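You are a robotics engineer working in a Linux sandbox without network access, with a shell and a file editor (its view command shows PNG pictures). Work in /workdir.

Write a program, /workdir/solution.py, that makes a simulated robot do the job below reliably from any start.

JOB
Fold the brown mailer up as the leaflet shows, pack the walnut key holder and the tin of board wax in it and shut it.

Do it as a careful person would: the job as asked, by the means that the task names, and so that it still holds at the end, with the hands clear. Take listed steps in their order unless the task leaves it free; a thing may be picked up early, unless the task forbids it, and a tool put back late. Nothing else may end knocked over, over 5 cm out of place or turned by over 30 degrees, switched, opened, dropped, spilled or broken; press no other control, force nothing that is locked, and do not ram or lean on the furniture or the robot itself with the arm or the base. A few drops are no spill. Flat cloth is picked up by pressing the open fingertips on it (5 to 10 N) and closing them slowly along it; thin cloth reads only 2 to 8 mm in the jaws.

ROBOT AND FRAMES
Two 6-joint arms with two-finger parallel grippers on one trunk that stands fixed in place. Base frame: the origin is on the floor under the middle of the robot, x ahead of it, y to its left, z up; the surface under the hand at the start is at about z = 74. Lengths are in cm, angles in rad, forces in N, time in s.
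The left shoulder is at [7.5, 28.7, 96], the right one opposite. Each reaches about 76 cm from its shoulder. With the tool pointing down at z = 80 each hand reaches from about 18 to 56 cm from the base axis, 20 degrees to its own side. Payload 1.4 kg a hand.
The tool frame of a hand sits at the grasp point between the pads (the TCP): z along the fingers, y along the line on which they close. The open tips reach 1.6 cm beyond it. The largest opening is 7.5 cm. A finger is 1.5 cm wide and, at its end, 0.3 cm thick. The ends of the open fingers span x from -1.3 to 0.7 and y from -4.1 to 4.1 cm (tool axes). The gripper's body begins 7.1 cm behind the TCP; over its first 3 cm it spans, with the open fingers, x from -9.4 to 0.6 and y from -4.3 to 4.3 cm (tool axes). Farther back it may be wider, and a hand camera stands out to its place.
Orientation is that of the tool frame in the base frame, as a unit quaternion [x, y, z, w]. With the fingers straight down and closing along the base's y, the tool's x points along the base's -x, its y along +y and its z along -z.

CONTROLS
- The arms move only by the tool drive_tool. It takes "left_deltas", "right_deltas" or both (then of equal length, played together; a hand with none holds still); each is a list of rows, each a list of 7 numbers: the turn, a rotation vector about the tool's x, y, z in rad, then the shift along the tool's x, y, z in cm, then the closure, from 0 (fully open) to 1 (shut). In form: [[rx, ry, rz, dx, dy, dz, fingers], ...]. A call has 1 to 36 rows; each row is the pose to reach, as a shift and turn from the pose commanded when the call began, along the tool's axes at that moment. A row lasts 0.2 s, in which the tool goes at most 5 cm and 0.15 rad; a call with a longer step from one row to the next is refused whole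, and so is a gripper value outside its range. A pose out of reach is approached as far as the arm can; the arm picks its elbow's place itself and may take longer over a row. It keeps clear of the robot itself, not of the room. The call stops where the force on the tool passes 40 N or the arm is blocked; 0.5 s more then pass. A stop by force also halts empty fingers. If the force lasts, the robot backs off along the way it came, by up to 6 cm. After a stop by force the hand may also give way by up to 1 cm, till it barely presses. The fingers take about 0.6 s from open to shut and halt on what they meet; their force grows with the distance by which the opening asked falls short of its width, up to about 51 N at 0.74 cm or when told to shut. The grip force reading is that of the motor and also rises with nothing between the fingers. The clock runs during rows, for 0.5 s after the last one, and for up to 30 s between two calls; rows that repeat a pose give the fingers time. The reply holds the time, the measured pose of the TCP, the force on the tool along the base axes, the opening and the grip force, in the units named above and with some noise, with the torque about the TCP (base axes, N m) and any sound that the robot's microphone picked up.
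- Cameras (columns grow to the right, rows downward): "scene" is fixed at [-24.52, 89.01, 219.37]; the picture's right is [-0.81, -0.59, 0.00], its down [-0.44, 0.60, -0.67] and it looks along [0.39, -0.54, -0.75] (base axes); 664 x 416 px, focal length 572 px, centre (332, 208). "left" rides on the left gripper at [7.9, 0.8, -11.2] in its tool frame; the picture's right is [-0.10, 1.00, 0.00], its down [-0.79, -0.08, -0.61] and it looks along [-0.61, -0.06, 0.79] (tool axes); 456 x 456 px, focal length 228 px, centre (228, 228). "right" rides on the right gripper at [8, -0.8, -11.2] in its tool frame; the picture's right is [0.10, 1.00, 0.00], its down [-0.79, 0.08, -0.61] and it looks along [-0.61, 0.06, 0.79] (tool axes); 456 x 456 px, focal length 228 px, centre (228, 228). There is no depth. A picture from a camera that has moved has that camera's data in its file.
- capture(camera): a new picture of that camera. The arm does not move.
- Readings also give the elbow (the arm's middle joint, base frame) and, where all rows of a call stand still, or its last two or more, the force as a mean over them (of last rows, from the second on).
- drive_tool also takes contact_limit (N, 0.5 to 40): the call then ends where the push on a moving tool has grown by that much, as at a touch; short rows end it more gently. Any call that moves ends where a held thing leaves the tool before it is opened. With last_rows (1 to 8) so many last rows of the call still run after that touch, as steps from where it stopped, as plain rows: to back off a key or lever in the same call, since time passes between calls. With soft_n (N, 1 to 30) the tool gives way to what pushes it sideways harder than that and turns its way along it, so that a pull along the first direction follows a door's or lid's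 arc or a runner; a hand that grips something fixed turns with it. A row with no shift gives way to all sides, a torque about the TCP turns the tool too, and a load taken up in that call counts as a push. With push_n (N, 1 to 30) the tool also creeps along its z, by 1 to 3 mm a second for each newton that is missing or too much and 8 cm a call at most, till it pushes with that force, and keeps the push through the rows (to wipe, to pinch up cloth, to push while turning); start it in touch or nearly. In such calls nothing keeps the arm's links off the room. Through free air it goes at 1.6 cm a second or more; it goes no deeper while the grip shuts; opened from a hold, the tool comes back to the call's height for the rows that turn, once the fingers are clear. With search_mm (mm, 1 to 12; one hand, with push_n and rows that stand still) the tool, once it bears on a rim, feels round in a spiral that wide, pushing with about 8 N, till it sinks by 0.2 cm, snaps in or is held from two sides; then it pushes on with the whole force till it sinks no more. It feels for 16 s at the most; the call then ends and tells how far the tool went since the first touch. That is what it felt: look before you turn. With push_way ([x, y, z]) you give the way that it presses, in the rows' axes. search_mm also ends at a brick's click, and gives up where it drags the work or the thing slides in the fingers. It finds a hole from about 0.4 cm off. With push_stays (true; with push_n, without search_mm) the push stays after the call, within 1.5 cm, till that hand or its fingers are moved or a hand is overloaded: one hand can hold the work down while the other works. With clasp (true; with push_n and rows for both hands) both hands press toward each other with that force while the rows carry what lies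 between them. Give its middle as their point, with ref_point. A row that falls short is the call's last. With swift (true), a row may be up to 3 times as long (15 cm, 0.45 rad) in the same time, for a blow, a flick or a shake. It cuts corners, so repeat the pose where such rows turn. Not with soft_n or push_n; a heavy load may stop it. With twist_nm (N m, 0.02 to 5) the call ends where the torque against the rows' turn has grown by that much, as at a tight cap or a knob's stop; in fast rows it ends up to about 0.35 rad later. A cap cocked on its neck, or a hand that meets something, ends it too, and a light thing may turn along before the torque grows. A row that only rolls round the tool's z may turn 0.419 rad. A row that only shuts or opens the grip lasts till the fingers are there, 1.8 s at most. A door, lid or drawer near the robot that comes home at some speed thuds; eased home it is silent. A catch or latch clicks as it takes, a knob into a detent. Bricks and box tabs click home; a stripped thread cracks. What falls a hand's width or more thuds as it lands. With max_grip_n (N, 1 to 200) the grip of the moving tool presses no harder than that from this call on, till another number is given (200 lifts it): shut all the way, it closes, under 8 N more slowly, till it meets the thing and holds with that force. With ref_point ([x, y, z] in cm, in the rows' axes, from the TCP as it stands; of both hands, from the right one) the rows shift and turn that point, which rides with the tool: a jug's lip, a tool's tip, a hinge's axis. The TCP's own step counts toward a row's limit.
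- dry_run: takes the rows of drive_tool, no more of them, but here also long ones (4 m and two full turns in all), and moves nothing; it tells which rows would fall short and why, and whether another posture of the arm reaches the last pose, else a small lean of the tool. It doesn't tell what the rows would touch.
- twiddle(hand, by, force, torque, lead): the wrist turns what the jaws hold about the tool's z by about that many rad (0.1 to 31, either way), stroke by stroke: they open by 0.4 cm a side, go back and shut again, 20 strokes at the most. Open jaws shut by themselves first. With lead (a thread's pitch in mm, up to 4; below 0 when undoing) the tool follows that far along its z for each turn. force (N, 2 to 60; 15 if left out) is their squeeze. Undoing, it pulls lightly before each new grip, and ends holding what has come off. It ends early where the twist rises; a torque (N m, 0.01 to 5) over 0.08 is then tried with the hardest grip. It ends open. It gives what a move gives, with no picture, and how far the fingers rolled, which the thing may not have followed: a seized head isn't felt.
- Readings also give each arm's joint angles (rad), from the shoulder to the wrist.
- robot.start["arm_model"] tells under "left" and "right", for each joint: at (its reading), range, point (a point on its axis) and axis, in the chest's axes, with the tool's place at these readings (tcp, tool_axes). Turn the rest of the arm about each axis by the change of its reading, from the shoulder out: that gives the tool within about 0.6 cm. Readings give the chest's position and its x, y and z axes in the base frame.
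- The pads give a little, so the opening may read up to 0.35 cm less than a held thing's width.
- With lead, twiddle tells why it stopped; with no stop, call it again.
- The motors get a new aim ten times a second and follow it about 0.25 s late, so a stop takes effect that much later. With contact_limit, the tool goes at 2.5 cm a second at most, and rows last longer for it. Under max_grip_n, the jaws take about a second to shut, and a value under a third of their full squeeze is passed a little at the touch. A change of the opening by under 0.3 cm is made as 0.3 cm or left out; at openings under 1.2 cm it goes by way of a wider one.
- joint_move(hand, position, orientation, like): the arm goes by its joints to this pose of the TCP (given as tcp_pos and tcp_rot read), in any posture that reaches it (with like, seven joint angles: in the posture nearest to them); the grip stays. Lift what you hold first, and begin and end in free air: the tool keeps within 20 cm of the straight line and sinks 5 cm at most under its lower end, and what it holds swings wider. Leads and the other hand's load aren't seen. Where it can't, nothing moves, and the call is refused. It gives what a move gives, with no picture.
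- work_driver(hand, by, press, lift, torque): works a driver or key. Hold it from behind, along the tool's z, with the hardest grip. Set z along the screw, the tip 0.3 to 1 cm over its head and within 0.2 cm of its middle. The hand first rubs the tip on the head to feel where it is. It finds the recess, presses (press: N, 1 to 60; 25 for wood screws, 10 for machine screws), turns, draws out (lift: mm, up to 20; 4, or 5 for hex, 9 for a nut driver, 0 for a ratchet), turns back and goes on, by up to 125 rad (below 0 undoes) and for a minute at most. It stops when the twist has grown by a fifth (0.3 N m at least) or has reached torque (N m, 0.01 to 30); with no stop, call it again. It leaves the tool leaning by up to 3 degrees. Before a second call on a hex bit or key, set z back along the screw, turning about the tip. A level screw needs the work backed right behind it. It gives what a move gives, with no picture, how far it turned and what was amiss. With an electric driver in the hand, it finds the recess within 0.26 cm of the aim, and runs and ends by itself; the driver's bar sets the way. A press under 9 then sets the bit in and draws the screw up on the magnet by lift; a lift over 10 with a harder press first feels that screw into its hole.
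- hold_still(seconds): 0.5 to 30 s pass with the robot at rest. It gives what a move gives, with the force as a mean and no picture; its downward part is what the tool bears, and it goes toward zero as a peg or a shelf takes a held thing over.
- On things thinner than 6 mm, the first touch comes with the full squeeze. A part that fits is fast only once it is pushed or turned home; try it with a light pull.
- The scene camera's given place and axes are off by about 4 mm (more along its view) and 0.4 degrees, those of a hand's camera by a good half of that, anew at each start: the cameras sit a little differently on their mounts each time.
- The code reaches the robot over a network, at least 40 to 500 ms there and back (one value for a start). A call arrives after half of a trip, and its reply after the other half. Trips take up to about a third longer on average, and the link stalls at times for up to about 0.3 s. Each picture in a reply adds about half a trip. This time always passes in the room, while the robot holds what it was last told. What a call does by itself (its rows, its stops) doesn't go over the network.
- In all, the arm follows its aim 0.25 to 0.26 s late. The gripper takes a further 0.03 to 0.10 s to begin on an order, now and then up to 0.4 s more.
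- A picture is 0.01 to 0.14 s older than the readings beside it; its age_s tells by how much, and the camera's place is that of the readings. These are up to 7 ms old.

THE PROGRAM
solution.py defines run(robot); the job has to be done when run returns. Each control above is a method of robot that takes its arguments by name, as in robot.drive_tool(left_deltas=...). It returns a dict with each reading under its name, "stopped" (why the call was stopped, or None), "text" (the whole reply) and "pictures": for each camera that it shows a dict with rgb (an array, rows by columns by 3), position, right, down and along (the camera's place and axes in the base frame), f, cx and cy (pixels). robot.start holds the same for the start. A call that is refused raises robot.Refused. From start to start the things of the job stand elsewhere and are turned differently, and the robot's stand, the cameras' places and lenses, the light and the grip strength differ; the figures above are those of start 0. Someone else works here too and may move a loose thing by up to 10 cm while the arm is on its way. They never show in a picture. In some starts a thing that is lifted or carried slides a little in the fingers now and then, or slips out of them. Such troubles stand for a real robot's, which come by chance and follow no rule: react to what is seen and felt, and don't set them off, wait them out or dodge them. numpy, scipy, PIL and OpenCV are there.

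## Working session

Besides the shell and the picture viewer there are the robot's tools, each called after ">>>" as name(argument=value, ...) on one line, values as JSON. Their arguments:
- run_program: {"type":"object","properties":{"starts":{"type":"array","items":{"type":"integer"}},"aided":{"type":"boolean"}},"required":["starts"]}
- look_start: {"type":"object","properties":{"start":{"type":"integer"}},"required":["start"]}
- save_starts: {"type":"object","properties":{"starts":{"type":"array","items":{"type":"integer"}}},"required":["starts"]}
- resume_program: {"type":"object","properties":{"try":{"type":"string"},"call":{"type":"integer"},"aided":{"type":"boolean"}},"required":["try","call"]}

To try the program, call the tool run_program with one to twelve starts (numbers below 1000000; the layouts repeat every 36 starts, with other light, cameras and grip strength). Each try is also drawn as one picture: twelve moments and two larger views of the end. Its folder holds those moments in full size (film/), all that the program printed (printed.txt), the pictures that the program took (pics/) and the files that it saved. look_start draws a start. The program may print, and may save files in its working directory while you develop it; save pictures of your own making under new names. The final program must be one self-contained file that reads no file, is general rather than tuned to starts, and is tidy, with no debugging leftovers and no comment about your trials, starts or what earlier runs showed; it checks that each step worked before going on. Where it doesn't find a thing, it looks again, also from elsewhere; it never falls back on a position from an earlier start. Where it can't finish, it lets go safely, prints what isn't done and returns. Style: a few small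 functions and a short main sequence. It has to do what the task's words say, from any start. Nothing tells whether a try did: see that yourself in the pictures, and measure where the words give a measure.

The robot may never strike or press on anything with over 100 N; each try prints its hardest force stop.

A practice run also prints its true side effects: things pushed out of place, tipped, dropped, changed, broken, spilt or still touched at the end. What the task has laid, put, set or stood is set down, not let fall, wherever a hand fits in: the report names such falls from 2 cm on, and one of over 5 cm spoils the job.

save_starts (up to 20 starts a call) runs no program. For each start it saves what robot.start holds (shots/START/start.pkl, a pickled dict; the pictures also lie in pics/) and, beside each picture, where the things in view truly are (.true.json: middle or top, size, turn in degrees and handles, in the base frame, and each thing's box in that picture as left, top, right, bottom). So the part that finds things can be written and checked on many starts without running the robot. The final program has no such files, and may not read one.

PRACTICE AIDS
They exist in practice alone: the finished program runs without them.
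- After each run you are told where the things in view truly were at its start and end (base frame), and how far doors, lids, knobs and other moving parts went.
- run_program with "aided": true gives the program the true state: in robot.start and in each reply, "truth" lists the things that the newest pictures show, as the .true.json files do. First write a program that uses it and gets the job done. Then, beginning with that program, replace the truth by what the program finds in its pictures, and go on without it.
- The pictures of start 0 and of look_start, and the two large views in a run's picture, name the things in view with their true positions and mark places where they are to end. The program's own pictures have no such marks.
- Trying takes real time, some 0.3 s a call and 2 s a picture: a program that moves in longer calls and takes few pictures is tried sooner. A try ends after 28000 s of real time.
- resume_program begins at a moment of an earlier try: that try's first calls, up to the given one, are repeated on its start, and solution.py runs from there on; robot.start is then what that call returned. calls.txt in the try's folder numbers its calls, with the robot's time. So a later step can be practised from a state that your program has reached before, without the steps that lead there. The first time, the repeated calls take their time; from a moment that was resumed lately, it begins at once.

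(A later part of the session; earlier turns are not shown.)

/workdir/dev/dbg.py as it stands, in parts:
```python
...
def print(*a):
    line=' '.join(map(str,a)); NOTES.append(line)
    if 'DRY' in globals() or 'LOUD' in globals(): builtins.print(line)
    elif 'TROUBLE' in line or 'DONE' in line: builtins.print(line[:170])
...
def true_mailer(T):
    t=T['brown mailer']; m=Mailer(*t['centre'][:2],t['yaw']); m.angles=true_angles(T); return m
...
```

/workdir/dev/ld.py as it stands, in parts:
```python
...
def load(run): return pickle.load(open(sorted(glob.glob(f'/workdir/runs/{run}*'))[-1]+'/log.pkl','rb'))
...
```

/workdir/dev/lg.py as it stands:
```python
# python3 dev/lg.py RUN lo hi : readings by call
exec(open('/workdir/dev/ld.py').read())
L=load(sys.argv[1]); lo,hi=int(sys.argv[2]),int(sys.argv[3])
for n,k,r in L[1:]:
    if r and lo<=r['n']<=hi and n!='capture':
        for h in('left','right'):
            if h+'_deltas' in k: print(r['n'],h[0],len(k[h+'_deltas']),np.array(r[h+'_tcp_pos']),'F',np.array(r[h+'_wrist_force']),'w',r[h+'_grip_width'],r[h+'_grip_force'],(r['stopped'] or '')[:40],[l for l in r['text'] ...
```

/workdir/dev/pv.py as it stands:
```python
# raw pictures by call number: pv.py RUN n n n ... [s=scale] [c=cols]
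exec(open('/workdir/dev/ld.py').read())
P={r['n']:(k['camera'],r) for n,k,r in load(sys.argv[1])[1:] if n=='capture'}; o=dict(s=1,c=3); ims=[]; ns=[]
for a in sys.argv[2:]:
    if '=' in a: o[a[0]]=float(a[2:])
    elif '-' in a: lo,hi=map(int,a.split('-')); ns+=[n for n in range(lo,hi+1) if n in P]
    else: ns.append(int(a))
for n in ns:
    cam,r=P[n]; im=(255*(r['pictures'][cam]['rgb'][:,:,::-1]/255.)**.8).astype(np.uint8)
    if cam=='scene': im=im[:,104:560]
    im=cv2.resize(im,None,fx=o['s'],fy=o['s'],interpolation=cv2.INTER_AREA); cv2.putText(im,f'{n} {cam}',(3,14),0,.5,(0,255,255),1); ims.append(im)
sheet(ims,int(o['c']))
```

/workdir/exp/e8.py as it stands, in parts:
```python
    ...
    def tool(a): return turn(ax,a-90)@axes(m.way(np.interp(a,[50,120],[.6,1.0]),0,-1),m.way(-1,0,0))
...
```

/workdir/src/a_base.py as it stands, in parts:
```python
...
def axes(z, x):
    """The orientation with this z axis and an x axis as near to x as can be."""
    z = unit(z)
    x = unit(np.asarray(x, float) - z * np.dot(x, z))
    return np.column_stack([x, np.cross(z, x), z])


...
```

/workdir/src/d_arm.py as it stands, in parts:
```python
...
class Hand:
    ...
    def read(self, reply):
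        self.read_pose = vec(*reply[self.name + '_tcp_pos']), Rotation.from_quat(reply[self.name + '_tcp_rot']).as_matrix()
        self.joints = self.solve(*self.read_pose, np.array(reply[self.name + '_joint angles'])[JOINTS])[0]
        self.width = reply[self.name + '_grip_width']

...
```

>>> run_program(starts=[21,5,33,6], aided=true)

```text
start 21: the program ran to its end; ended at 783 s after 394 calls; force stops 0; side effects: none; picture: runs/077_start21/film.png
truly, at the start (base frame, cm): brown mailer middle [45.2, 4.4, 74.1], turned 102.0 degrees; walnut key holder middle [40.9, 31.3, 74.9], turned -176.0 degrees; brown mailer inside top [44.8, 4.4, 74.3], turned 102.0 degrees; tin of board wax middle [48.1, -31.6, 74.9], turned -64.0 degrees; brown mailer right back ear middle [34.0, 14.5, 74.1], turned to 0.0 degrees (shut 90.0, open 0.0); brown mailer right wall top middle [41.8, 20.6, 74.1], turned to 0.0 degrees (shut 90.0, open 0.0); brown mailer right inner wall middle [41.1, 24.0, 74.1], turned to 0.0 degrees (shut 90.0, open 0.0); brown mailer right outer wall middle [42.5, 17.2, 74.1], turned to -0.0 degrees (shut 90.0, open 0.0); brown mailer right lid wing middle [25.3, 11.6, 74.1], turned to 0.0 degrees (shut 90.0, open 0.0); brown mailer right front ear middle [51.5, 18.1, 74.1], turned to -0.0 degrees (shut 90.0, open 0.0); brown mailer back wall middle [36.3, 2.6, 74.1], turned to -0.0 degrees (shut 90.0, open 0.0); brown mailer lid middle [27.6, 0.8, 74.1], turned to -0.0 degrees (shut 90.0, open 0.0); brown mailer front wall middle [54.0, 6.3, 74.1], turned to 0.0 degrees (shut 90.0, open 0.0); brown mailer tuck flap middle [19.2, -0.9, 74.1], turned to -0.0 degrees (shut 90.0, open 0.0); brown mailer left back ear middle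 [38.9, -9.2, 74.1], turned to 0.0 degrees (shut 90.0, open 0.0); brown mailer left lid wing middle [29.7, -10.0, 74.1], turned to 0.0 degrees (shut 90.0, open 0.0)
truly, at the end (base frame, cm): brown mailer middle [35.8, 11.1, 74.1], turned -81.0 degrees; walnut key holder middle [34.5, 46.1, 74.9], turned 179.0 degrees; brown mailer inside top [36.2, 11.1, 74.3], turned -81.0 degrees; tin of board wax middle [48.1, -31.6, 74.9], turned -64.0 degrees; brown mailer left inner wall middle [33.9, 22.9, 81.7], turned to 81.8 degrees (shut 90.0, open 0.0); brown mailer left lid wing middle [42.9, 23.4, 85.8], turned to 3.7 degrees (shut 90.0, open 0.0); brown mailer left wall top middle [33.5, 25.0, 79.3], turned to 3.7 degrees (shut 90.0, open 0.0); brown mailer right lid wing middle [46.5, 1.6, 85.8], turned to 0.1 degrees (shut 90.0, open 0.0); brown mailer right front ear middle [34.1, 0.8, 77.1], turned to 80.9 degrees (shut 90.0, open 0.0); brown mailer left outer wall middle [33.9, 22.8, 76.6], turned to 50.4 degrees (shut 90.0, open 0.0); brown mailer left front ear middle [31.1, 19.8, 77.1], turned to 94.0 degrees (shut 90.0, open 0.0); brown mailer left back ear middle [38.1, 20.8, 77.6], turned to 95.7 degrees (shut 90.0, open 0.0); brown mailer tuck flap middle [47.8, 13.0, 93.6], turned to 0.1 degrees (shut 90.0, open 0.0); brown mailer right back ear middle [41.2, 1.8, 77.6], turned to 78.2 degrees (shut 90.0, open 0.0); brown mailer right inner wall middle [38.9, -8.6, 74.3], turned to 1.1 degrees (shut 90.0, open 0.0); brown mailer right wall top middle [38.4, -5.2, 74.2], turned to 1.0 degrees (shut 90.0, open 0.0)
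truly, parts that move: brown mailer right back ear turns from 90 (shut) to 0 (open) degrees: 0 at the start, -27.8 to 149.8 on the way, 78.2 at the end; brown mailer right wall top turns from 90 (shut) to 0 (open) degrees: 0 at the start, 0 to 2.8 on the way, 1 at the end; brown mailer right inner wall turns from 90 (shut) to 0 (open) degrees: 0 at the start, 0 to 1.9 on the way, 1.1 at the end; brown mailer right outer wall turns from 90 (shut) to 0 (open) degrees: -0 at the start, -0 to 12 on the way, 0.3 at the end; brown mailer right lid wing turns from 90 (shut) to 0 (open) degrees: 0 at the start, 0 to 0.1 on the way, 0.1 at the end; brown mailer right front ear turns from 90 (shut) to 0 (open) degrees: -0 at the start, -78.9 to 155.2 on the way, 80.9 at the end; brown mailer back wall turns from 90 (shut) to 0 (open) degrees: -0 at the start, -0.3 to 148.1 on the way, 79.8 at the end; brown mailer lid turns from 90 (shut) to 0 (open) degrees: -0 at the start, -11.2 to 2.3 on the way, -11.2 at the end
[90] TROUBLE left hand out of reach, approached as far as the arm can: row 7 (row 7: the arm would meet the other arm; short by 0.3 cm and 0.122 rad) ['fold_front:1116', 
[293] TROUBLE the side wall has sprung back ['fold_side:1323', 'roll_side:1287']
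[330] TROUBLE the side wall has sprung back ['fold_side:1323', 'roll_side:1287']
[365] TROUBLE the mailer is not to be seen where it should be ['fold_side:1323', 'roll_side:1284', '_loglook:1710', 'look:818', 'best_match:804']
[385] TROUBLE left hand out of reach, approached as far as the arm can: row 15 (row 15: the arm would meet the robot's body; short by 0.7 cm and 0.105 rad) ['fold_side:13
[391] TROUBLE fold side fails ['work:1644']

start 5: the program ran to its end; ended at 1141 s after 511 calls; force stops 0; side effects: none; picture: runs/077_start5/film.png
truly, at the start (base frame, cm): brown mailer middle [39.5, 19.5, 74.1], turned -85.0 degrees; walnut key holder middle [22.4, 40.7, 74.9], turned -7.0 degrees; brown mailer inside top [39.9, 19.5, 74.3], turned -85.0 degrees; tin of board wax middle [34.6, -20.8, 74.9], turned 111.0 degrees; brown mailer left front ear middle [29.7, 30.9, 74.1], turned to -0.0 degrees (shut 90.0, open 0.0); brown mailer front wall middle [30.5, 18.8, 74.1], turned to 0.0 degrees (shut 90.0, open 0.0); brown mailer right front ear middle [31.6, 6.7, 74.1], turned to -0.0 degrees (shut 90.0, open 0.0); brown mailer left outer wall middle [38.5, 32.5, 74.1], turned to -0.0 degrees (shut 90.0, open 0.0); brown mailer left wall top middle [38.2, 35.9, 74.1], turned to 0.0 degrees (shut 90.0, open 0.0); brown mailer right inner wall middle [41.1, -0.4, 74.1], turned to 0.0 degrees (shut 90.0, open 0.0); brown mailer right wall top middle [40.8, 3.1, 74.1], turned to 0.0 degrees (shut 90.0, open 0.0); brown mailer left inner wall middle [38.0, 39.4, 74.1], turned to 0.0 degrees (shut 90.0, open 0.0); brown mailer right outer wall middle [40.6, 6.5, 74.1], turned to -0.0 degrees (shut 90.0, open 0.0); brown mailer left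 back ear middle [47.5, 32.3, 74.1], turned to 0.0 degrees (shut 90.0, open 0.0); brown mailer back wall middle [48.6, 20.2, 74.1], turned to -0.0 degrees (shut 90.0, open 0.0); brown mailer right back ear middle [49.4, 8.1, 74.1], turned to 0.0 degrees (shut 90.0, open 0.0)
truly, at the end (base frame, cm): brown mailer right wall top middle [37.4, 0.9, 80.4], turned to 92.6 degrees (shut 90.0, open 0.0); brown mailer left wall top middle [44.5, 18.5, 80.4], turned to 91.4 degrees (shut 90.0, open 0.0); brown mailer right outer wall middle [37.3, 0.5, 77.3], turned to 89.6 degrees (shut 90.0, open 0.0); brown mailer right lid wing middle [37.9, 1.8, 77.9], turned to 96.4 degrees (shut 90.0, open 0.0); brown mailer right inner wall middle [37.6, 1.2, 77.3], turned to 86.8 degrees (shut 90.0, open 0.0); brown mailer left lid wing middle [44.1, 17.3, 77.9], turned to 101.7 degrees (shut 90.0, open 0.0); brown mailer left outer wall middle [44.6, 18.9, 77.3], turned to 89.6 degrees (shut 90.0, open 0.0); brown mailer left inner wall middle [44.4, 18.2, 77.3], turned to 88.0 degrees (shut 90.0, open 0.0); brown mailer lid middle [41.0, 9.7, 80.2], turned to 91.3 degrees (shut 90.0, open 0.0); brown mailer front wall middle [35.4, 11.9, 77.3], turned to 89.2 degrees (shut 90.0, open 0.0); brown mailer back wall middle [46.4, 7.5, 77.3], turned to 91.0 degrees (shut 90.0, open 0.0); mailer leaflet middle [60.9, -34.1, 87.3], turned -85.0 degrees
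truly, parts that move: brown mailer left front ear turns from 90 (shut) to 0 (open) degrees: -0 at the start, -73.3 to 163.5 on the way, 89.5 at the end; brown mailer front wall turns from 90 (shut) to 0 (open) degrees: 0 at the start, 0 to 159.7 on the way, 89.2 at the end; brown mailer right front ear turns from 90 (shut) to 0 (open) degrees: -0 at the start, -73.3 to 147.4 on the way, 89.5 at the end; brown mailer left outer wall turns from 90 (shut) to 0 (open) degrees: -0 at the start, -0.1 to 90.4 on the way, 89.6 at the end; brown mailer left wall top turns from 90 (shut) to 0 (open) degrees: 0 at the start, 0 to 97.8 on the way, 91.4 at the end; brown mailer right inner wall turns from 90 (shut) to 0 (open) degrees: 0 at the start, -0.1 to 108.4 on the way, 86.8 at the end; brown mailer right wall top turns from 90 (shut) to 0 (open) degrees: 0 at the start, 0 to 94 on the way, 92.6 at the end; brown mailer left inner wall turns from 90 (shut) to 0 (open) degrees: 0 at the start, 0 to 110.3 on the way, 88 at the end
[97] TROUBLE left hand out of reach, approached as far as the arm can: row 7 (row 7: the arm would meet the other arm; short by 0.5 cm and 0.157 rad) ['fold_front:1116', 
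DONE

start 33: the program ran to its end; ended at 615 s after 308 calls; force stops 1, the hardest at 43 N; side effects: none; picture: runs/077_start33/film.png
truly, at the start (base frame, cm): brown mailer middle [36.1, 10.6, 74.1], turned -107.0 degrees; walnut key holder middle [45.8, 49.0, 74.9], turned 167.0 degrees; brown mailer inside top [36.5, 10.5, 74.3], turned -107.0 degrees; tin of board wax middle [23.8, -29.0, 74.9], turned 170.0 degrees; brown mailer right wall top middle [31.2, -5.2, 74.1], turned to 0.0 degrees (shut 90.0, open 0.0); brown mailer right inner wall middle [30.2, -8.4, 74.1], turned to 0.0 degrees (shut 90.0, open 0.0); brown mailer right outer wall middle [32.3, -1.8, 74.1], turned to -0.0 degrees (shut 90.0, open 0.0); brown mailer right back ear middle [41.1, -3.6, 74.1], turned to 0.0 degrees (shut 90.0, open 0.0); brown mailer right front ear middle [24.0, 1.6, 74.1], turned to -0.0 degrees (shut 90.0, open 0.0); brown mailer right lid wing middle [50.1, -5.2, 74.1], turned to 0.0 degrees (shut 90.0, open 0.0); brown mailer back wall middle [44.7, 7.9, 74.1], turned to -0.0 degrees (shut 90.0, open 0.0); brown mailer front wall middle [27.4, 13.2, 74.1], turned to 0.0 degrees (shut 90.0, open 0.0); brown mailer lid middle [53.2, 5.3, 74.1], turned to -0.0 degrees (shut 90.0, open 0.0); brown mailer tuck flap middle [61.4, 2.8, 74.1], turned to -0.0 degrees (shut 90.0, open 0.0); brown mailer left back ear middle [48.1, 19.6, 74.1], turned to 0.0 degrees (shut 90.0, open 0.0); brown mailer left outer wall middle [39.9, 23.0, 74.1], turned to -0.0 degrees (shut 90.0, open 0.0)
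truly, at the end (base frame, cm): brown mailer middle [36.4, 8.4, 74.1], turned -77.0 degrees; walnut key holder middle [45.8, 49.0, 74.9], turned 167.0 degrees; brown mailer inside top [36.8, 8.5, 74.3], turned -77.0 degrees; tin of board wax middle [23.8, -29.0, 74.9], turned 170.0 degrees; brown mailer left lid wing middle [41.9, 20.9, 86.1], turned to -1.1 degrees (shut 90.0, open 0.0); brown mailer left inner wall middle [34.0, 19.3, 80.9], turned to 66.3 degrees (shut 90.0, open 0.0); brown mailer left wall top middle [33.4, 22.0, 79.3], turned to 39.2 degrees (shut 90.0, open 0.0); brown mailer right lid wing middle [46.7, -0.6, 86.1], turned to -0.1 degrees (shut 90.0, open 0.0); brown mailer right front ear middle [34.9, -2.2, 77.5], turned to 77.8 degrees (shut 90.0, open 0.0); brown mailer tuck flap middle [45.7, 10.5, 94.4], turned to 0.0 degrees (shut 90.0, open 0.0); brown mailer left front ear middle [30.6, 17.3, 77.5], turned to 80.2 degrees (shut 90.0, open 0.0); brown mailer left outer wall middle [33.8, 20.0, 76.5], turned to 49.1 degrees (shut 90.0, open 0.0); brown mailer left back ear middle [38.0, 18.9, 77.6], turned to 81.2 degrees (shut 90.0, open 0.0); brown mailer lid middle [44.2, 10.2, 86.0], turned to -0.2 degrees (shut 90.0, open 0.0); brown mailer right back ear middle [42.3, -0.4, 77.6], turned to 82.0 degrees (shut 90.0, open 0.0); brown mailer right wall top middle [40.0, -7.7, 74.2], turned to 1.0 degrees (shut 90.0, open 0.0)
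truly, parts that move: brown mailer right wall top turns from 90 (shut) to 0 (open) degrees: 0 at the start, 0 to 1 on the way, 1 at the end; brown mailer right inner wall turns from 90 (shut) to 0 (open) degrees: 0 at the start, 0 to 1.1 on the way, 1.1 at the end; brown mailer right outer wall turns from 90 (shut) to 0 (open) degrees: -0 at the start, -0.9 to 9 on the way, 0.2 at the end; brown mailer right back ear turns from 90 (shut) to 0 (open) degrees: 0 at the start, -27.7 to 156.4 on the way, 82 at the end; brown mailer right front ear turns from 90 (shut) to 0 (open) degrees: -0 at the start, -52.2 to 148.7 on the way, 77.8 at the end; brown mailer right lid wing turns from 90 (shut) to 0 (open) degrees: 0 at the start, -0.1 to 0.1 on the way, -0.1 at the end; brown mailer back wall turns from 90 (shut) to 0 (open) degrees: -0 at the start, -0.3 to 147.9 on the way, 79.9 at the end; brown mailer front wall turns from 90 (shut) to 0 (open) degrees: 0 at the start, 0 to 154 on the way, 82.4 at the end
[228] TROUBLE stopped in row 24 (left hand): the force on the tool passed its limit at 43 N (the readings are from after the stop); the commanded pose is now the me ['fol
[256] TROUBLE left hand out of reach, approached as far as the arm can: row 9 (row 9: the arm would meet the robot's body; short by 0.8 cm and 0.017 rad) ['fold_side:1323
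[277] TROUBLE left hand out of reach, approached as far as the arm can: row 20 (row 20: the arm would meet the robot's body; short by 1.4 cm and 0.0 rad) ['fold_side:1321
[298] TROUBLE left hand out of reach, approached as far as the arm can: row 22 (row 22: the arm would meet the robot's body; short by 1.1 cm and 0.0 rad) ['fold_side:1321
[305] TROUBLE fold side fails ['work:1644']

start 6: the program ran to its end; ended at 745 s after 378 calls; force stops 0; side effects: none; picture: runs/077_start6/film.png
truly, at the start (base frame, cm): brown mailer middle [34.1, 23.3, 74.1], turned -55.0 degrees; walnut key holder middle [36.2, 57.5, 74.9], turned -48.0 degrees; brown mailer inside top [34.4, 23.5, 74.3], turned -55.0 degrees; tin of board wax middle [34.4, -6.8, 74.9], turned 121.0 degrees; brown mailer right front ear middle [33.8, 8.3, 74.1], turned to -0.0 degrees (shut 90.0, open 0.0); brown mailer front wall middle [26.7, 18.1, 74.1], turned to 0.0 degrees (shut 90.0, open 0.0); brown mailer right outer wall middle [41.6, 12.7, 74.1], turned to -0.0 degrees (shut 90.0, open 0.0); brown mailer right wall top middle [43.6, 9.8, 74.1], turned to 0.0 degrees (shut 90.0, open 0.0); brown mailer right inner wall middle [45.6, 7.0, 74.1], turned to 0.0 degrees (shut 90.0, open 0.0); brown mailer left inner wall middle [22.6, 39.6, 74.1], turned to 0.0 degrees (shut 90.0, open 0.0); brown mailer left wall top middle [24.6, 36.8, 74.1], turned to 0.0 degrees (shut 90.0, open 0.0); brown mailer left front ear middle [19.8, 28.1, 74.1], turned to -0.0 degrees (shut 90.0, open 0.0); brown mailer left outer wall middle [26.6, 33.9, 74.1], turned to -0.0 degrees (shut 90.0, open 0.0); brown mailer right back ear middle [48.4, 18.6, 74.1], turned to 0.0 degrees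 (shut 90.0, open 0.0); brown mailer left back ear middle [34.4, 38.4, 74.1], turned to 0.0 degrees (shut 90.0, open 0.0); brown mailer back wall middle [41.5, 28.5, 74.1], turned to -0.0 degrees (shut 90.0, open 0.0)
truly, at the end (base frame, cm): brown mailer middle [40.7, 17.3, 74.1], turned -90.0 degrees; walnut key holder middle [43.8, 17.0, 75.2], turned -89.0 degrees; brown mailer inside top [41.1, 17.3, 74.3], turned -90.0 degrees; tin of board wax middle [35.2, -33.5, 74.9], turned 164.0 degrees; brown mailer left lid wing middle [46.6, 28.2, 86.3], turned to 16.6 degrees (shut 90.0, open 0.0); brown mailer right lid wing middle [47.2, 6.2, 86.2], turned to 0.3 degrees (shut 90.0, open 0.0); brown mailer right wall top middle [40.7, 7.8, 80.5], turned to 90.0 degrees (shut 90.0, open 0.0); brown mailer left wall top middle [40.8, 26.8, 80.4], turned to 92.5 degrees (shut 90.0, open 0.0); brown mailer tuck flap middle [48.0, 17.3, 94.7], turned to 0.1 degrees (shut 90.0, open 0.0); brown mailer right outer wall middle [40.7, 7.4, 77.3], turned to 89.6 degrees (shut 90.0, open 0.0); brown mailer right inner wall middle [40.7, 8.1, 77.4], turned to 89.4 degrees (shut 90.0, open 0.0); brown mailer left outer wall middle [40.8, 27.1, 77.3], turned to 89.6 degrees (shut 90.0, open 0.0); brown mailer left inner wall middle [40.7, 26.4, 77.3], turned to 86.9 degrees (shut 90.0, open 0.0); brown mailer lid middle [47.2, 17.3, 86.2], turned to -4.0 degrees (shut 90.0, open 0.0); brown mailer front wall middle [34.8, 17.3, 77.3], turned to 89.3 degrees (shut 90.0, open 0.0); brown mailer back wall middle [46.7, 17.3, 77.3], turned to 89.0 degrees (shut 90.0, open 0.0)
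truly, parts that move: brown mailer right front ear turns from 90 (shut) to 0 (open) degrees: -0 at the start, -37.9 to 159.9 on the way, 89.5 at the end; brown mailer front wall turns from 90 (shut) to 0 (open) degrees: 0 at the start, 0 to 149.9 on the way, 89.3 at the end; brown mailer right outer wall turns from 90 (shut) to 0 (open) degrees: -0 at the start, -0 to 90.4 on the way, 89.6 at the end; brown mailer right wall top turns from 90 (shut) to 0 (open) degrees: 0 at the start, 0 to 90 on the way, 90 at the end; brown mailer right inner wall turns from 90 (shut) to 0 (open) degrees: 0 at the start, 0 to 111.3 on the way, 89.4 at the end; brown mailer left inner wall turns from 90 (shut) to 0 (open) degrees: 0 at the start, 0 to 111.6 on the way, 86.9 at the end; brown mailer left wall top turns from 90 (shut) to 0 (open) degrees: 0 at the start, 0 to 96.1 on the way, 92.5 at the end; brown mailer left front ear turns from 90 (shut) to 0 (open) degrees: -0 at the start, -37.9 to 161.9 on the way, 89.5 at the end
[281] TROUBLE stopped in row 18 (right hand): the arm was blocked; the commanded pose is now the measured one ['fold_side:1324', 'seat_side:1295', 'move:654']
[319] TROUBLE the right hand does not reach [37.4 17.4 83.6] [1.01 1.24 0.4  1.26 1.88 0.97] ['pack:1431', 'convey:1384', 'move:638', 'plan:570']
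[335] TROUBLE the right hand does not reach [37.4 17.3 83.7] [1.01 1.24 0.4  1.26 1.88 0.97] ['pack:1431', 'convey:1384', 'move:638', 'plan:570']
[352] TROUBLE the right hand does not reach [37.4 17.3 83.7] [1.01 1.24 0.4  1.27 1.88 0.97] ['pack:1431', 'convey:1384', 'move:638', 'plan:570']
[369] TROUBLE the right hand does not reach [37.4 17.2 83.7] [1.01 1.24 0.4  1.27 1.88 0.97] ['pack:1431', 'convey:1384', 'move:638', 'plan:570']
[375] TROUBLE pack fails ['work:1644']
```

```bash
cd /workdir; cat > dev/nt.sh <<'E'
#!/bin/bash
# nt.sh RUN lo hi : notes between calls
awk -F'[][]' -v lo=$2 -v hi=$3 '/^\[/{n=$2} n>=lo && n<=hi' $(ls -d /workdir/runs/$1* | tail -1)/notes.txt | cut -c1-${4:-230}
E
chmod +x dev/nt.sh; dev/nt.sh 077_start21 255 302; python3 dev/lg.py 077_start21 276 291 | cut -c1-100; dev/nt.sh 077_start33 203 236; python3 dev/lg.py 077_start33 220 229 | cut -c1-100
```

```text
[260] == turn_ears_in_r: [40.4  8.1  0.2] -90 t0 true [40.5  8.3  0.1] -90 t0 q[488   5] back=65/65 Rfe=80/82 Rbe=73/78 Lfe=84/82
[275] tilted: [40.8  8.1  1.8] -91 t9 true [40.9  8.1  1.6] -92 t9 q[136  14] front=86/84 Rfe=80/81 Lfe=84/82
[279] raised: [40.8  8.2  0.2] -91 t0 true [40.9  8.3  0.2] -92 t0 q[108  20] front=86/84 Rfe=80/81 Lfe=84/82 Lo=17/18 | tip [-20.2  -1.3   4. ] F [1. 1. 0.] w 0.0
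[293] rolled: [40.2  8.3  0.2] -90 t0 true [40.3  8.4  0.2] -90 t0 q[162  50] front=86/84 Rfe=80/81 Lfe=84/82 Lo=49/52 Lt=90/38 Li=90/67 | tip [-10.2  -5.6   8.1] F [1. 0. 2.] w 3.97
[293] TROUBLE the side wall has sprung back ['fold_side:1323', 'roll_side:1287']
[301] == fold_side_l: [40.1  8.2  0.2] -90 t0 true [40.2  8.6  0.1] -90 t0 q[389  69] front=86/84 back=79/91 Rfe=80/81 Rbe=88/78 Lfe=84/82 Lo=49/51 Lt=90/38 Li=102/67
276 l 12 [39.2  29.84 78.82] F [ 1.3  2.2 -1.7] w 0.0 40.5  []
277 r 5 [41.94 -0.7  78.09] F [-3.  -3.2 11.2] w 0.22 59.1  []
280 r 6 [43.28 -1.01 78.91] F [-2.2 -1.1  4.8] w 0.22 59.0  []
281 l 14 [39.71 19.87 82.07] F [ 0.4  1.1 -0.2] w 7.3 0.1  []
282 r 5 [42.19 -0.82 78.23] F [1.3 0.1 6.9] w 0.19 58.7  []
283 l 32 [41.1  16.57 78.03] F [ 0.4 -2.1 -0.2] w 3.01 0.2 stopped in row 25 (left hand): the held  
284 l 8 [40.   17.36 77.75] F [ 2.8 -3.8  2.1] w 0.86 59.5  []
284 r 8 [42.05 -0.97 78.22] F [ 1.4 -0.5  8. ] w 0.22 59.0  []
285 l 14 [38.38 17.79 75.93] F [ 3.7 -4.9  4.5] w 0.99 4.7  []
286 l 6 [38.62 17.85 76.09] F [ 1.3 -2.1 -3.7] w 0.86 59.0  []
287 l 14 [37.63 18.15 75.61] F [ 4.3 -3.4 11.7] w 0.96 6.4  []
288 l 6 [38.37 17.87 76.04] F [ 4.4 -2.5 -5.5] w 0.86 58.9  []
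289 l 14 [37.48 18.17 75.61] F [ 5.8 -5.  12.9] w 0.93 10.1  []
290 l 6 [38.24 17.82 76.02] F [ 3.  -2.  -5.7] w 0.86 58.6  []
291 l 12 [34.27 18.5  83.9 ] F [0.6 1.  0.1] w 3.97 0.0  []
[204] == turn_ears_in_r: [40.4  8.1  0.2] -90 t0 true [40.5  7.6  0.1] -91 t0 q[486  12] back=68/68 Rfe=75/78 Rbe=78/82 Lfe=79/79 Lbe=81/81
[220] tilted: [41.1  8.2  1.8] -92 t10 true [41.1  7.5  1.7] -93 t9 q[154   7] front=85/85 Rfe=75/78 Lfe=79/79 Lbe=81/81
[224] raised: [41.1  8.3  0.3] -92 t1 true [41.1  7.6  0.3] -93 t1 q[111  27] front=85/85 Rfe=75/78 Lfe=79/79 Lbe=81/82 Lt=6/13 | tip [-20.4  -1.8   3.4] F [ 2.  2. -0.] w 0.0
[228] TROUBLE stopped in row 24 (left hand): the force on the tool passed its limit at 43 N (the readings are from after the stop); the commanded pose is now the me ['fold_side:1323', 'roll_side:1274', 'move:654']
[236] == fold_side_l: [39.3  6.6  0.1] -81 t0 true [39.4  5.9  0.1] -82 t0 q[396  37] front=85/85 back=79/91 Rfe=75/78 Rbe=88/82 Lfe=79/81 Lbe=81/81 Lo=50/50 Lt=22/33 Li=13/1
221 l 12 [39.26 29.75 79.09] F [-0.7  0.2 -0.9] w 0.0 40.7  []
222 r 6 [42.36 -2.12 77.91] F [-1.9 -2.4 11.2] w 0.21 58.9  []
225 r 6 [43.27 -2.64 78.7 ] F [-1.9 -0.2  4.6] w 0.21 58.8  []
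226 l 14 [39.57 19.7  82.01] F [ 0.3  2.4 -1.7] w 7.28 0.0  []
227 r 5 [42.34 -2.31 77.96] F [-1.1 -1.2  8.4] w 0.21 59.2  []
228 l 32 [41.77 15.62 82.42] F [0.8 0.  3.6] w 3.0 0.7 stopped in row 24 (left hand): the force []
229 r 4 [43.41 -3.67 78.35] F [ 0.9 -5.4  4.2] w 0.22 58.9  []
```

```bash
cd /workdir; cat > dev/roll.py <<'E'
exec(open('/workdir/dev/ld.py').read())
for d in sorted(sum([glob.glob('runs/'+a+'*') for a in sys.argv[1:]],[])):
    try: L=pickle.load(open(d+'/log.pkl','rb'))[1:]
    except Exception: continue
    T={}; prev=None; lastn=-99
    for i,(n,k,r) in enumerate(L):
        if n=='capture': T.update({t['name']:t for t in r.get('truth',[])})
        if n=='drive_tool':
            if k.get('max_grip_n')==3 and r['n']>lastn+6 and 'brown mailer' in T:
                h='left' if 'left_deltas' in k else 'right'; s=1 if h=='right' else -1; m=true_mailer(T); lastn=r['n']
                nxt=[(rr['n']-r['n']) for nn,kk,rr in L[max(i-2,0):i+14] if 'click' in str(rr.get('heard'))]
                F=lambda r:(m.axes.T@r[h+'_wrist_force']*(s,1,1)).round(0).astype(int); tool=m.axes.T@Rotation.from_quat(r[h+'_tcp_rot']).as_matrix()
                print(d[5:],r['n'],h[0],'click',nxt,'front %.0f back %.0f fe %.0f be %.0f'%(m['front'],m['back'],m['front ear',s],m['back ear',s]),F(prev),F(r),'z %.1f %.1f'%(prev[h+'_tcp_pos'][2],r[h+'_tcp_pos'][2]),'w',r[h+'_grip_width'],'tilt %.0f yaw %.0f'%(np.degrees(tool[2,1]*np.sign(tool[0,1])*s),np.degrees(tool[1,1]*np.sign(tool[0,1])*s)))
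            prev=r
E
python3 dev/roll.py 057 059 060 069 072 076 077 | grep -v ' 361 \| 391 \| 421 \| 292 \| 322 \| 352 '
```

```text
057_start9 212 l click [] front 84 back 91 fe 90 be 90 [-3  2 11] [-2  3  8] z 77.4 76.9 w 0.99 tilt -3 yaw -4
059_start9 203 l click [] front 86 back 91 fe 90 be 90 [-3  1  1] [-1  0 -1] z 77.4 77.4 w 0.92 tilt -5 yaw -5
060_start9 254 r click [0] front 88 back 89 fe 90 be 90 [-4  2 -2] [-3  1  9] z 77.1 76.2 w 0.99 tilt -1 yaw 2
069_start4 229 l click [] front 86 back 91 fe 86 be 79 [-3  1  0] [-2  3  6] z 77.8 76.5 w 0.38 tilt -0 yaw 4
069_start4 268 r click [] front 92 back 81 fe 85 be 82 [-4  1  0] [-3  2  7] z 77.4 76.7 w 0.97 tilt -2 yaw -1
072_start4 237 l click [0] front 86 back 91 fe 90 be 90 [-1  1 -2] [-2  4  7] z 77.7 77.0 w 0.98 tilt -0 yaw 4
072_start4 276 r click [0] front 87 back 88 fe 90 be 90 [-4  3  1] [-2  2  6] z 77.5 76.1 w 0.95 tilt -1 yaw -2
076_start21 295 l click [0] front 86 back 92 fe 82 be 86 [-2  3  0] [-3  3  8] z 77.5 77.0 w 0.99 tilt -2 yaw -0
076_start21 332 r click [0] front 88 back 90 fe 80 be 79 [-4  3 -1] [-4  2  7] z 77.7 76.4 w 0.96 tilt -2 yaw -2
076_start33 225 l click [0] front 86 back 91 fe 87 be 84 [-4  3  1] [-2  2  5] z 77.5 76.3 w 0.98 tilt -3 yaw -2
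076_start33 262 r click [0] front 88 back 90 fe 78 be 77 [-5  2  0] [-3  2  6] z 77.7 76.3 w 0.97 tilt -0 yaw -2
076_start5 246 l click [] front 86 back 91 fe 78 be 81 [-2  4  0] [-3  1  9] z 77.1 76.8 w 0.99 tilt 1 yaw -0
076_start5 302 l click [] front 91 back 92 fe 87 be 88 [ 5 -4 19] [-4  3 14] z 80.1 78.4 w 5.78 tilt -7 yaw 0
076_start5 340 l click [] front 84 back 92 fe 80 be 88 [ 0 -9 24] [-1 -3 27] z 79.8 78.7 w 3.93 tilt -6 yaw 0
077_start21 285 l click [] front 84 back 92 fe 82 be 88 [-4  3  2] [-5  4  4] z 77.8 75.9 w 0.99 tilt -1 yaw -0
077_start21 321 l click [] front 84 back 92 fe 82 be 88 [  4 -10  26] [ 1 -6 28] z 80.2 78.5 w 4.19 tilt -6 yaw 1
077_start21 356 l click [] front 89 back 91 fe 86 be 88 [2 1 5] [-1 -1 20] z 79.5 78.5 w 5.95 tilt -8 yaw -1
077_start33 254 l click [] front 83 back 92 fe 81 be 88 [-5  3 -1] [-3  1  5] z 77.4 76.3 w 1.0 tilt -3 yaw -2
077_start5 290 l click [0] front 87 back 91 fe 88 be 80 [-3  2  0] [-2  3  7] z 77.4 76.4 w 0.99 tilt 0 yaw -0
077_start5 327 r click [0] front 88 back 90 fe 78 be 77 [-6  2  1] [-4  2  9] z 78.3 76.5 w 0.96 tilt -1 yaw 6
077_start6 237 l click [0] front 86 back 92 fe 85 be 86 [-2  0  2] [-2  4  7] z 77.9 76.2 w 0.95 tilt -0 yaw 4
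077_start6 275 r click [0] front 88 back 90 fe 84 be 80 [-6  4  0] [-4  2 14] z 77.7 75.9 w 0.95 tilt -1 yaw -2
```

```bash
cd /workdir; cat dev/rep.py; dev/nt.sh 077_start33 236 262 200; python3 dev/pv.py 077_start33 223 224 235 236 s=0.8 c=4
```

```text
# replay a logged run through the present solution.py (open loop): re.py RUN [until_call]
import sys,glob,pickle,time,os
G={}; exec(compile(open('/workdir/solution.py').read(),'solution.py','exec'),G)
L=[x for x in pickle.load(open(sorted(glob.glob(f'/workdir/runs/{sys.argv[1]}*'))[-1]+'/log.pkl','rb')) if x[0]!='note']; N=int(sys.argv[2]) if len(sys.argv)>2 else 1e9
class End(Exception): pass
class R:
    Refused=type('R',(Exception,),{}); start=L[0][2]; i=0
    def __getattr__(s,n):
        def f(**k):
            s.i+=1
            if s.i>=len(L) or s.i>N or L[s.i][0]!=n or L[s.i][1].get('camera')!=k.get('camera'): raise End(s.i)
            return L[s.i][2]
        return f
D=sorted(glob.glob(f'/workdir/runs/{sys.argv[1]}*'))[-1]; G['Log'].save=lambda s:'save' in sys.argv and pickle.dump(G['LOOKS'],open(D+'/looks.pkl','wb')); _C=G['Cell'].__init__
def init(c,r): G['CELL']=c; _C(c,r)
G['Cell'].__init__=init; t=time.process_time()
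try: G['run'](R())
except End as e: print('end of log at',e,'cpu %.1f'%(time.process_time()-t))
[236] == fold_side_l: [39.3  6.6  0.1] -81 t0 true [39.4  5.9  0.1] -82 t0 q[396  37] front=85/85 back=79/91 Rfe=75/78 Rbe=88/82 Lfe=79/81 Lbe=81/81 Lo=50/50 Lt=22/33 Li=13/1
[256] TROUBLE left hand out of reach, approached as far as the arm can: row 9 (row 9: the arm would meet the robot's body; short by 0.8 cm and 0.017 rad) ['fold_side:1323', 'roll_side:1278', 'move:658
```

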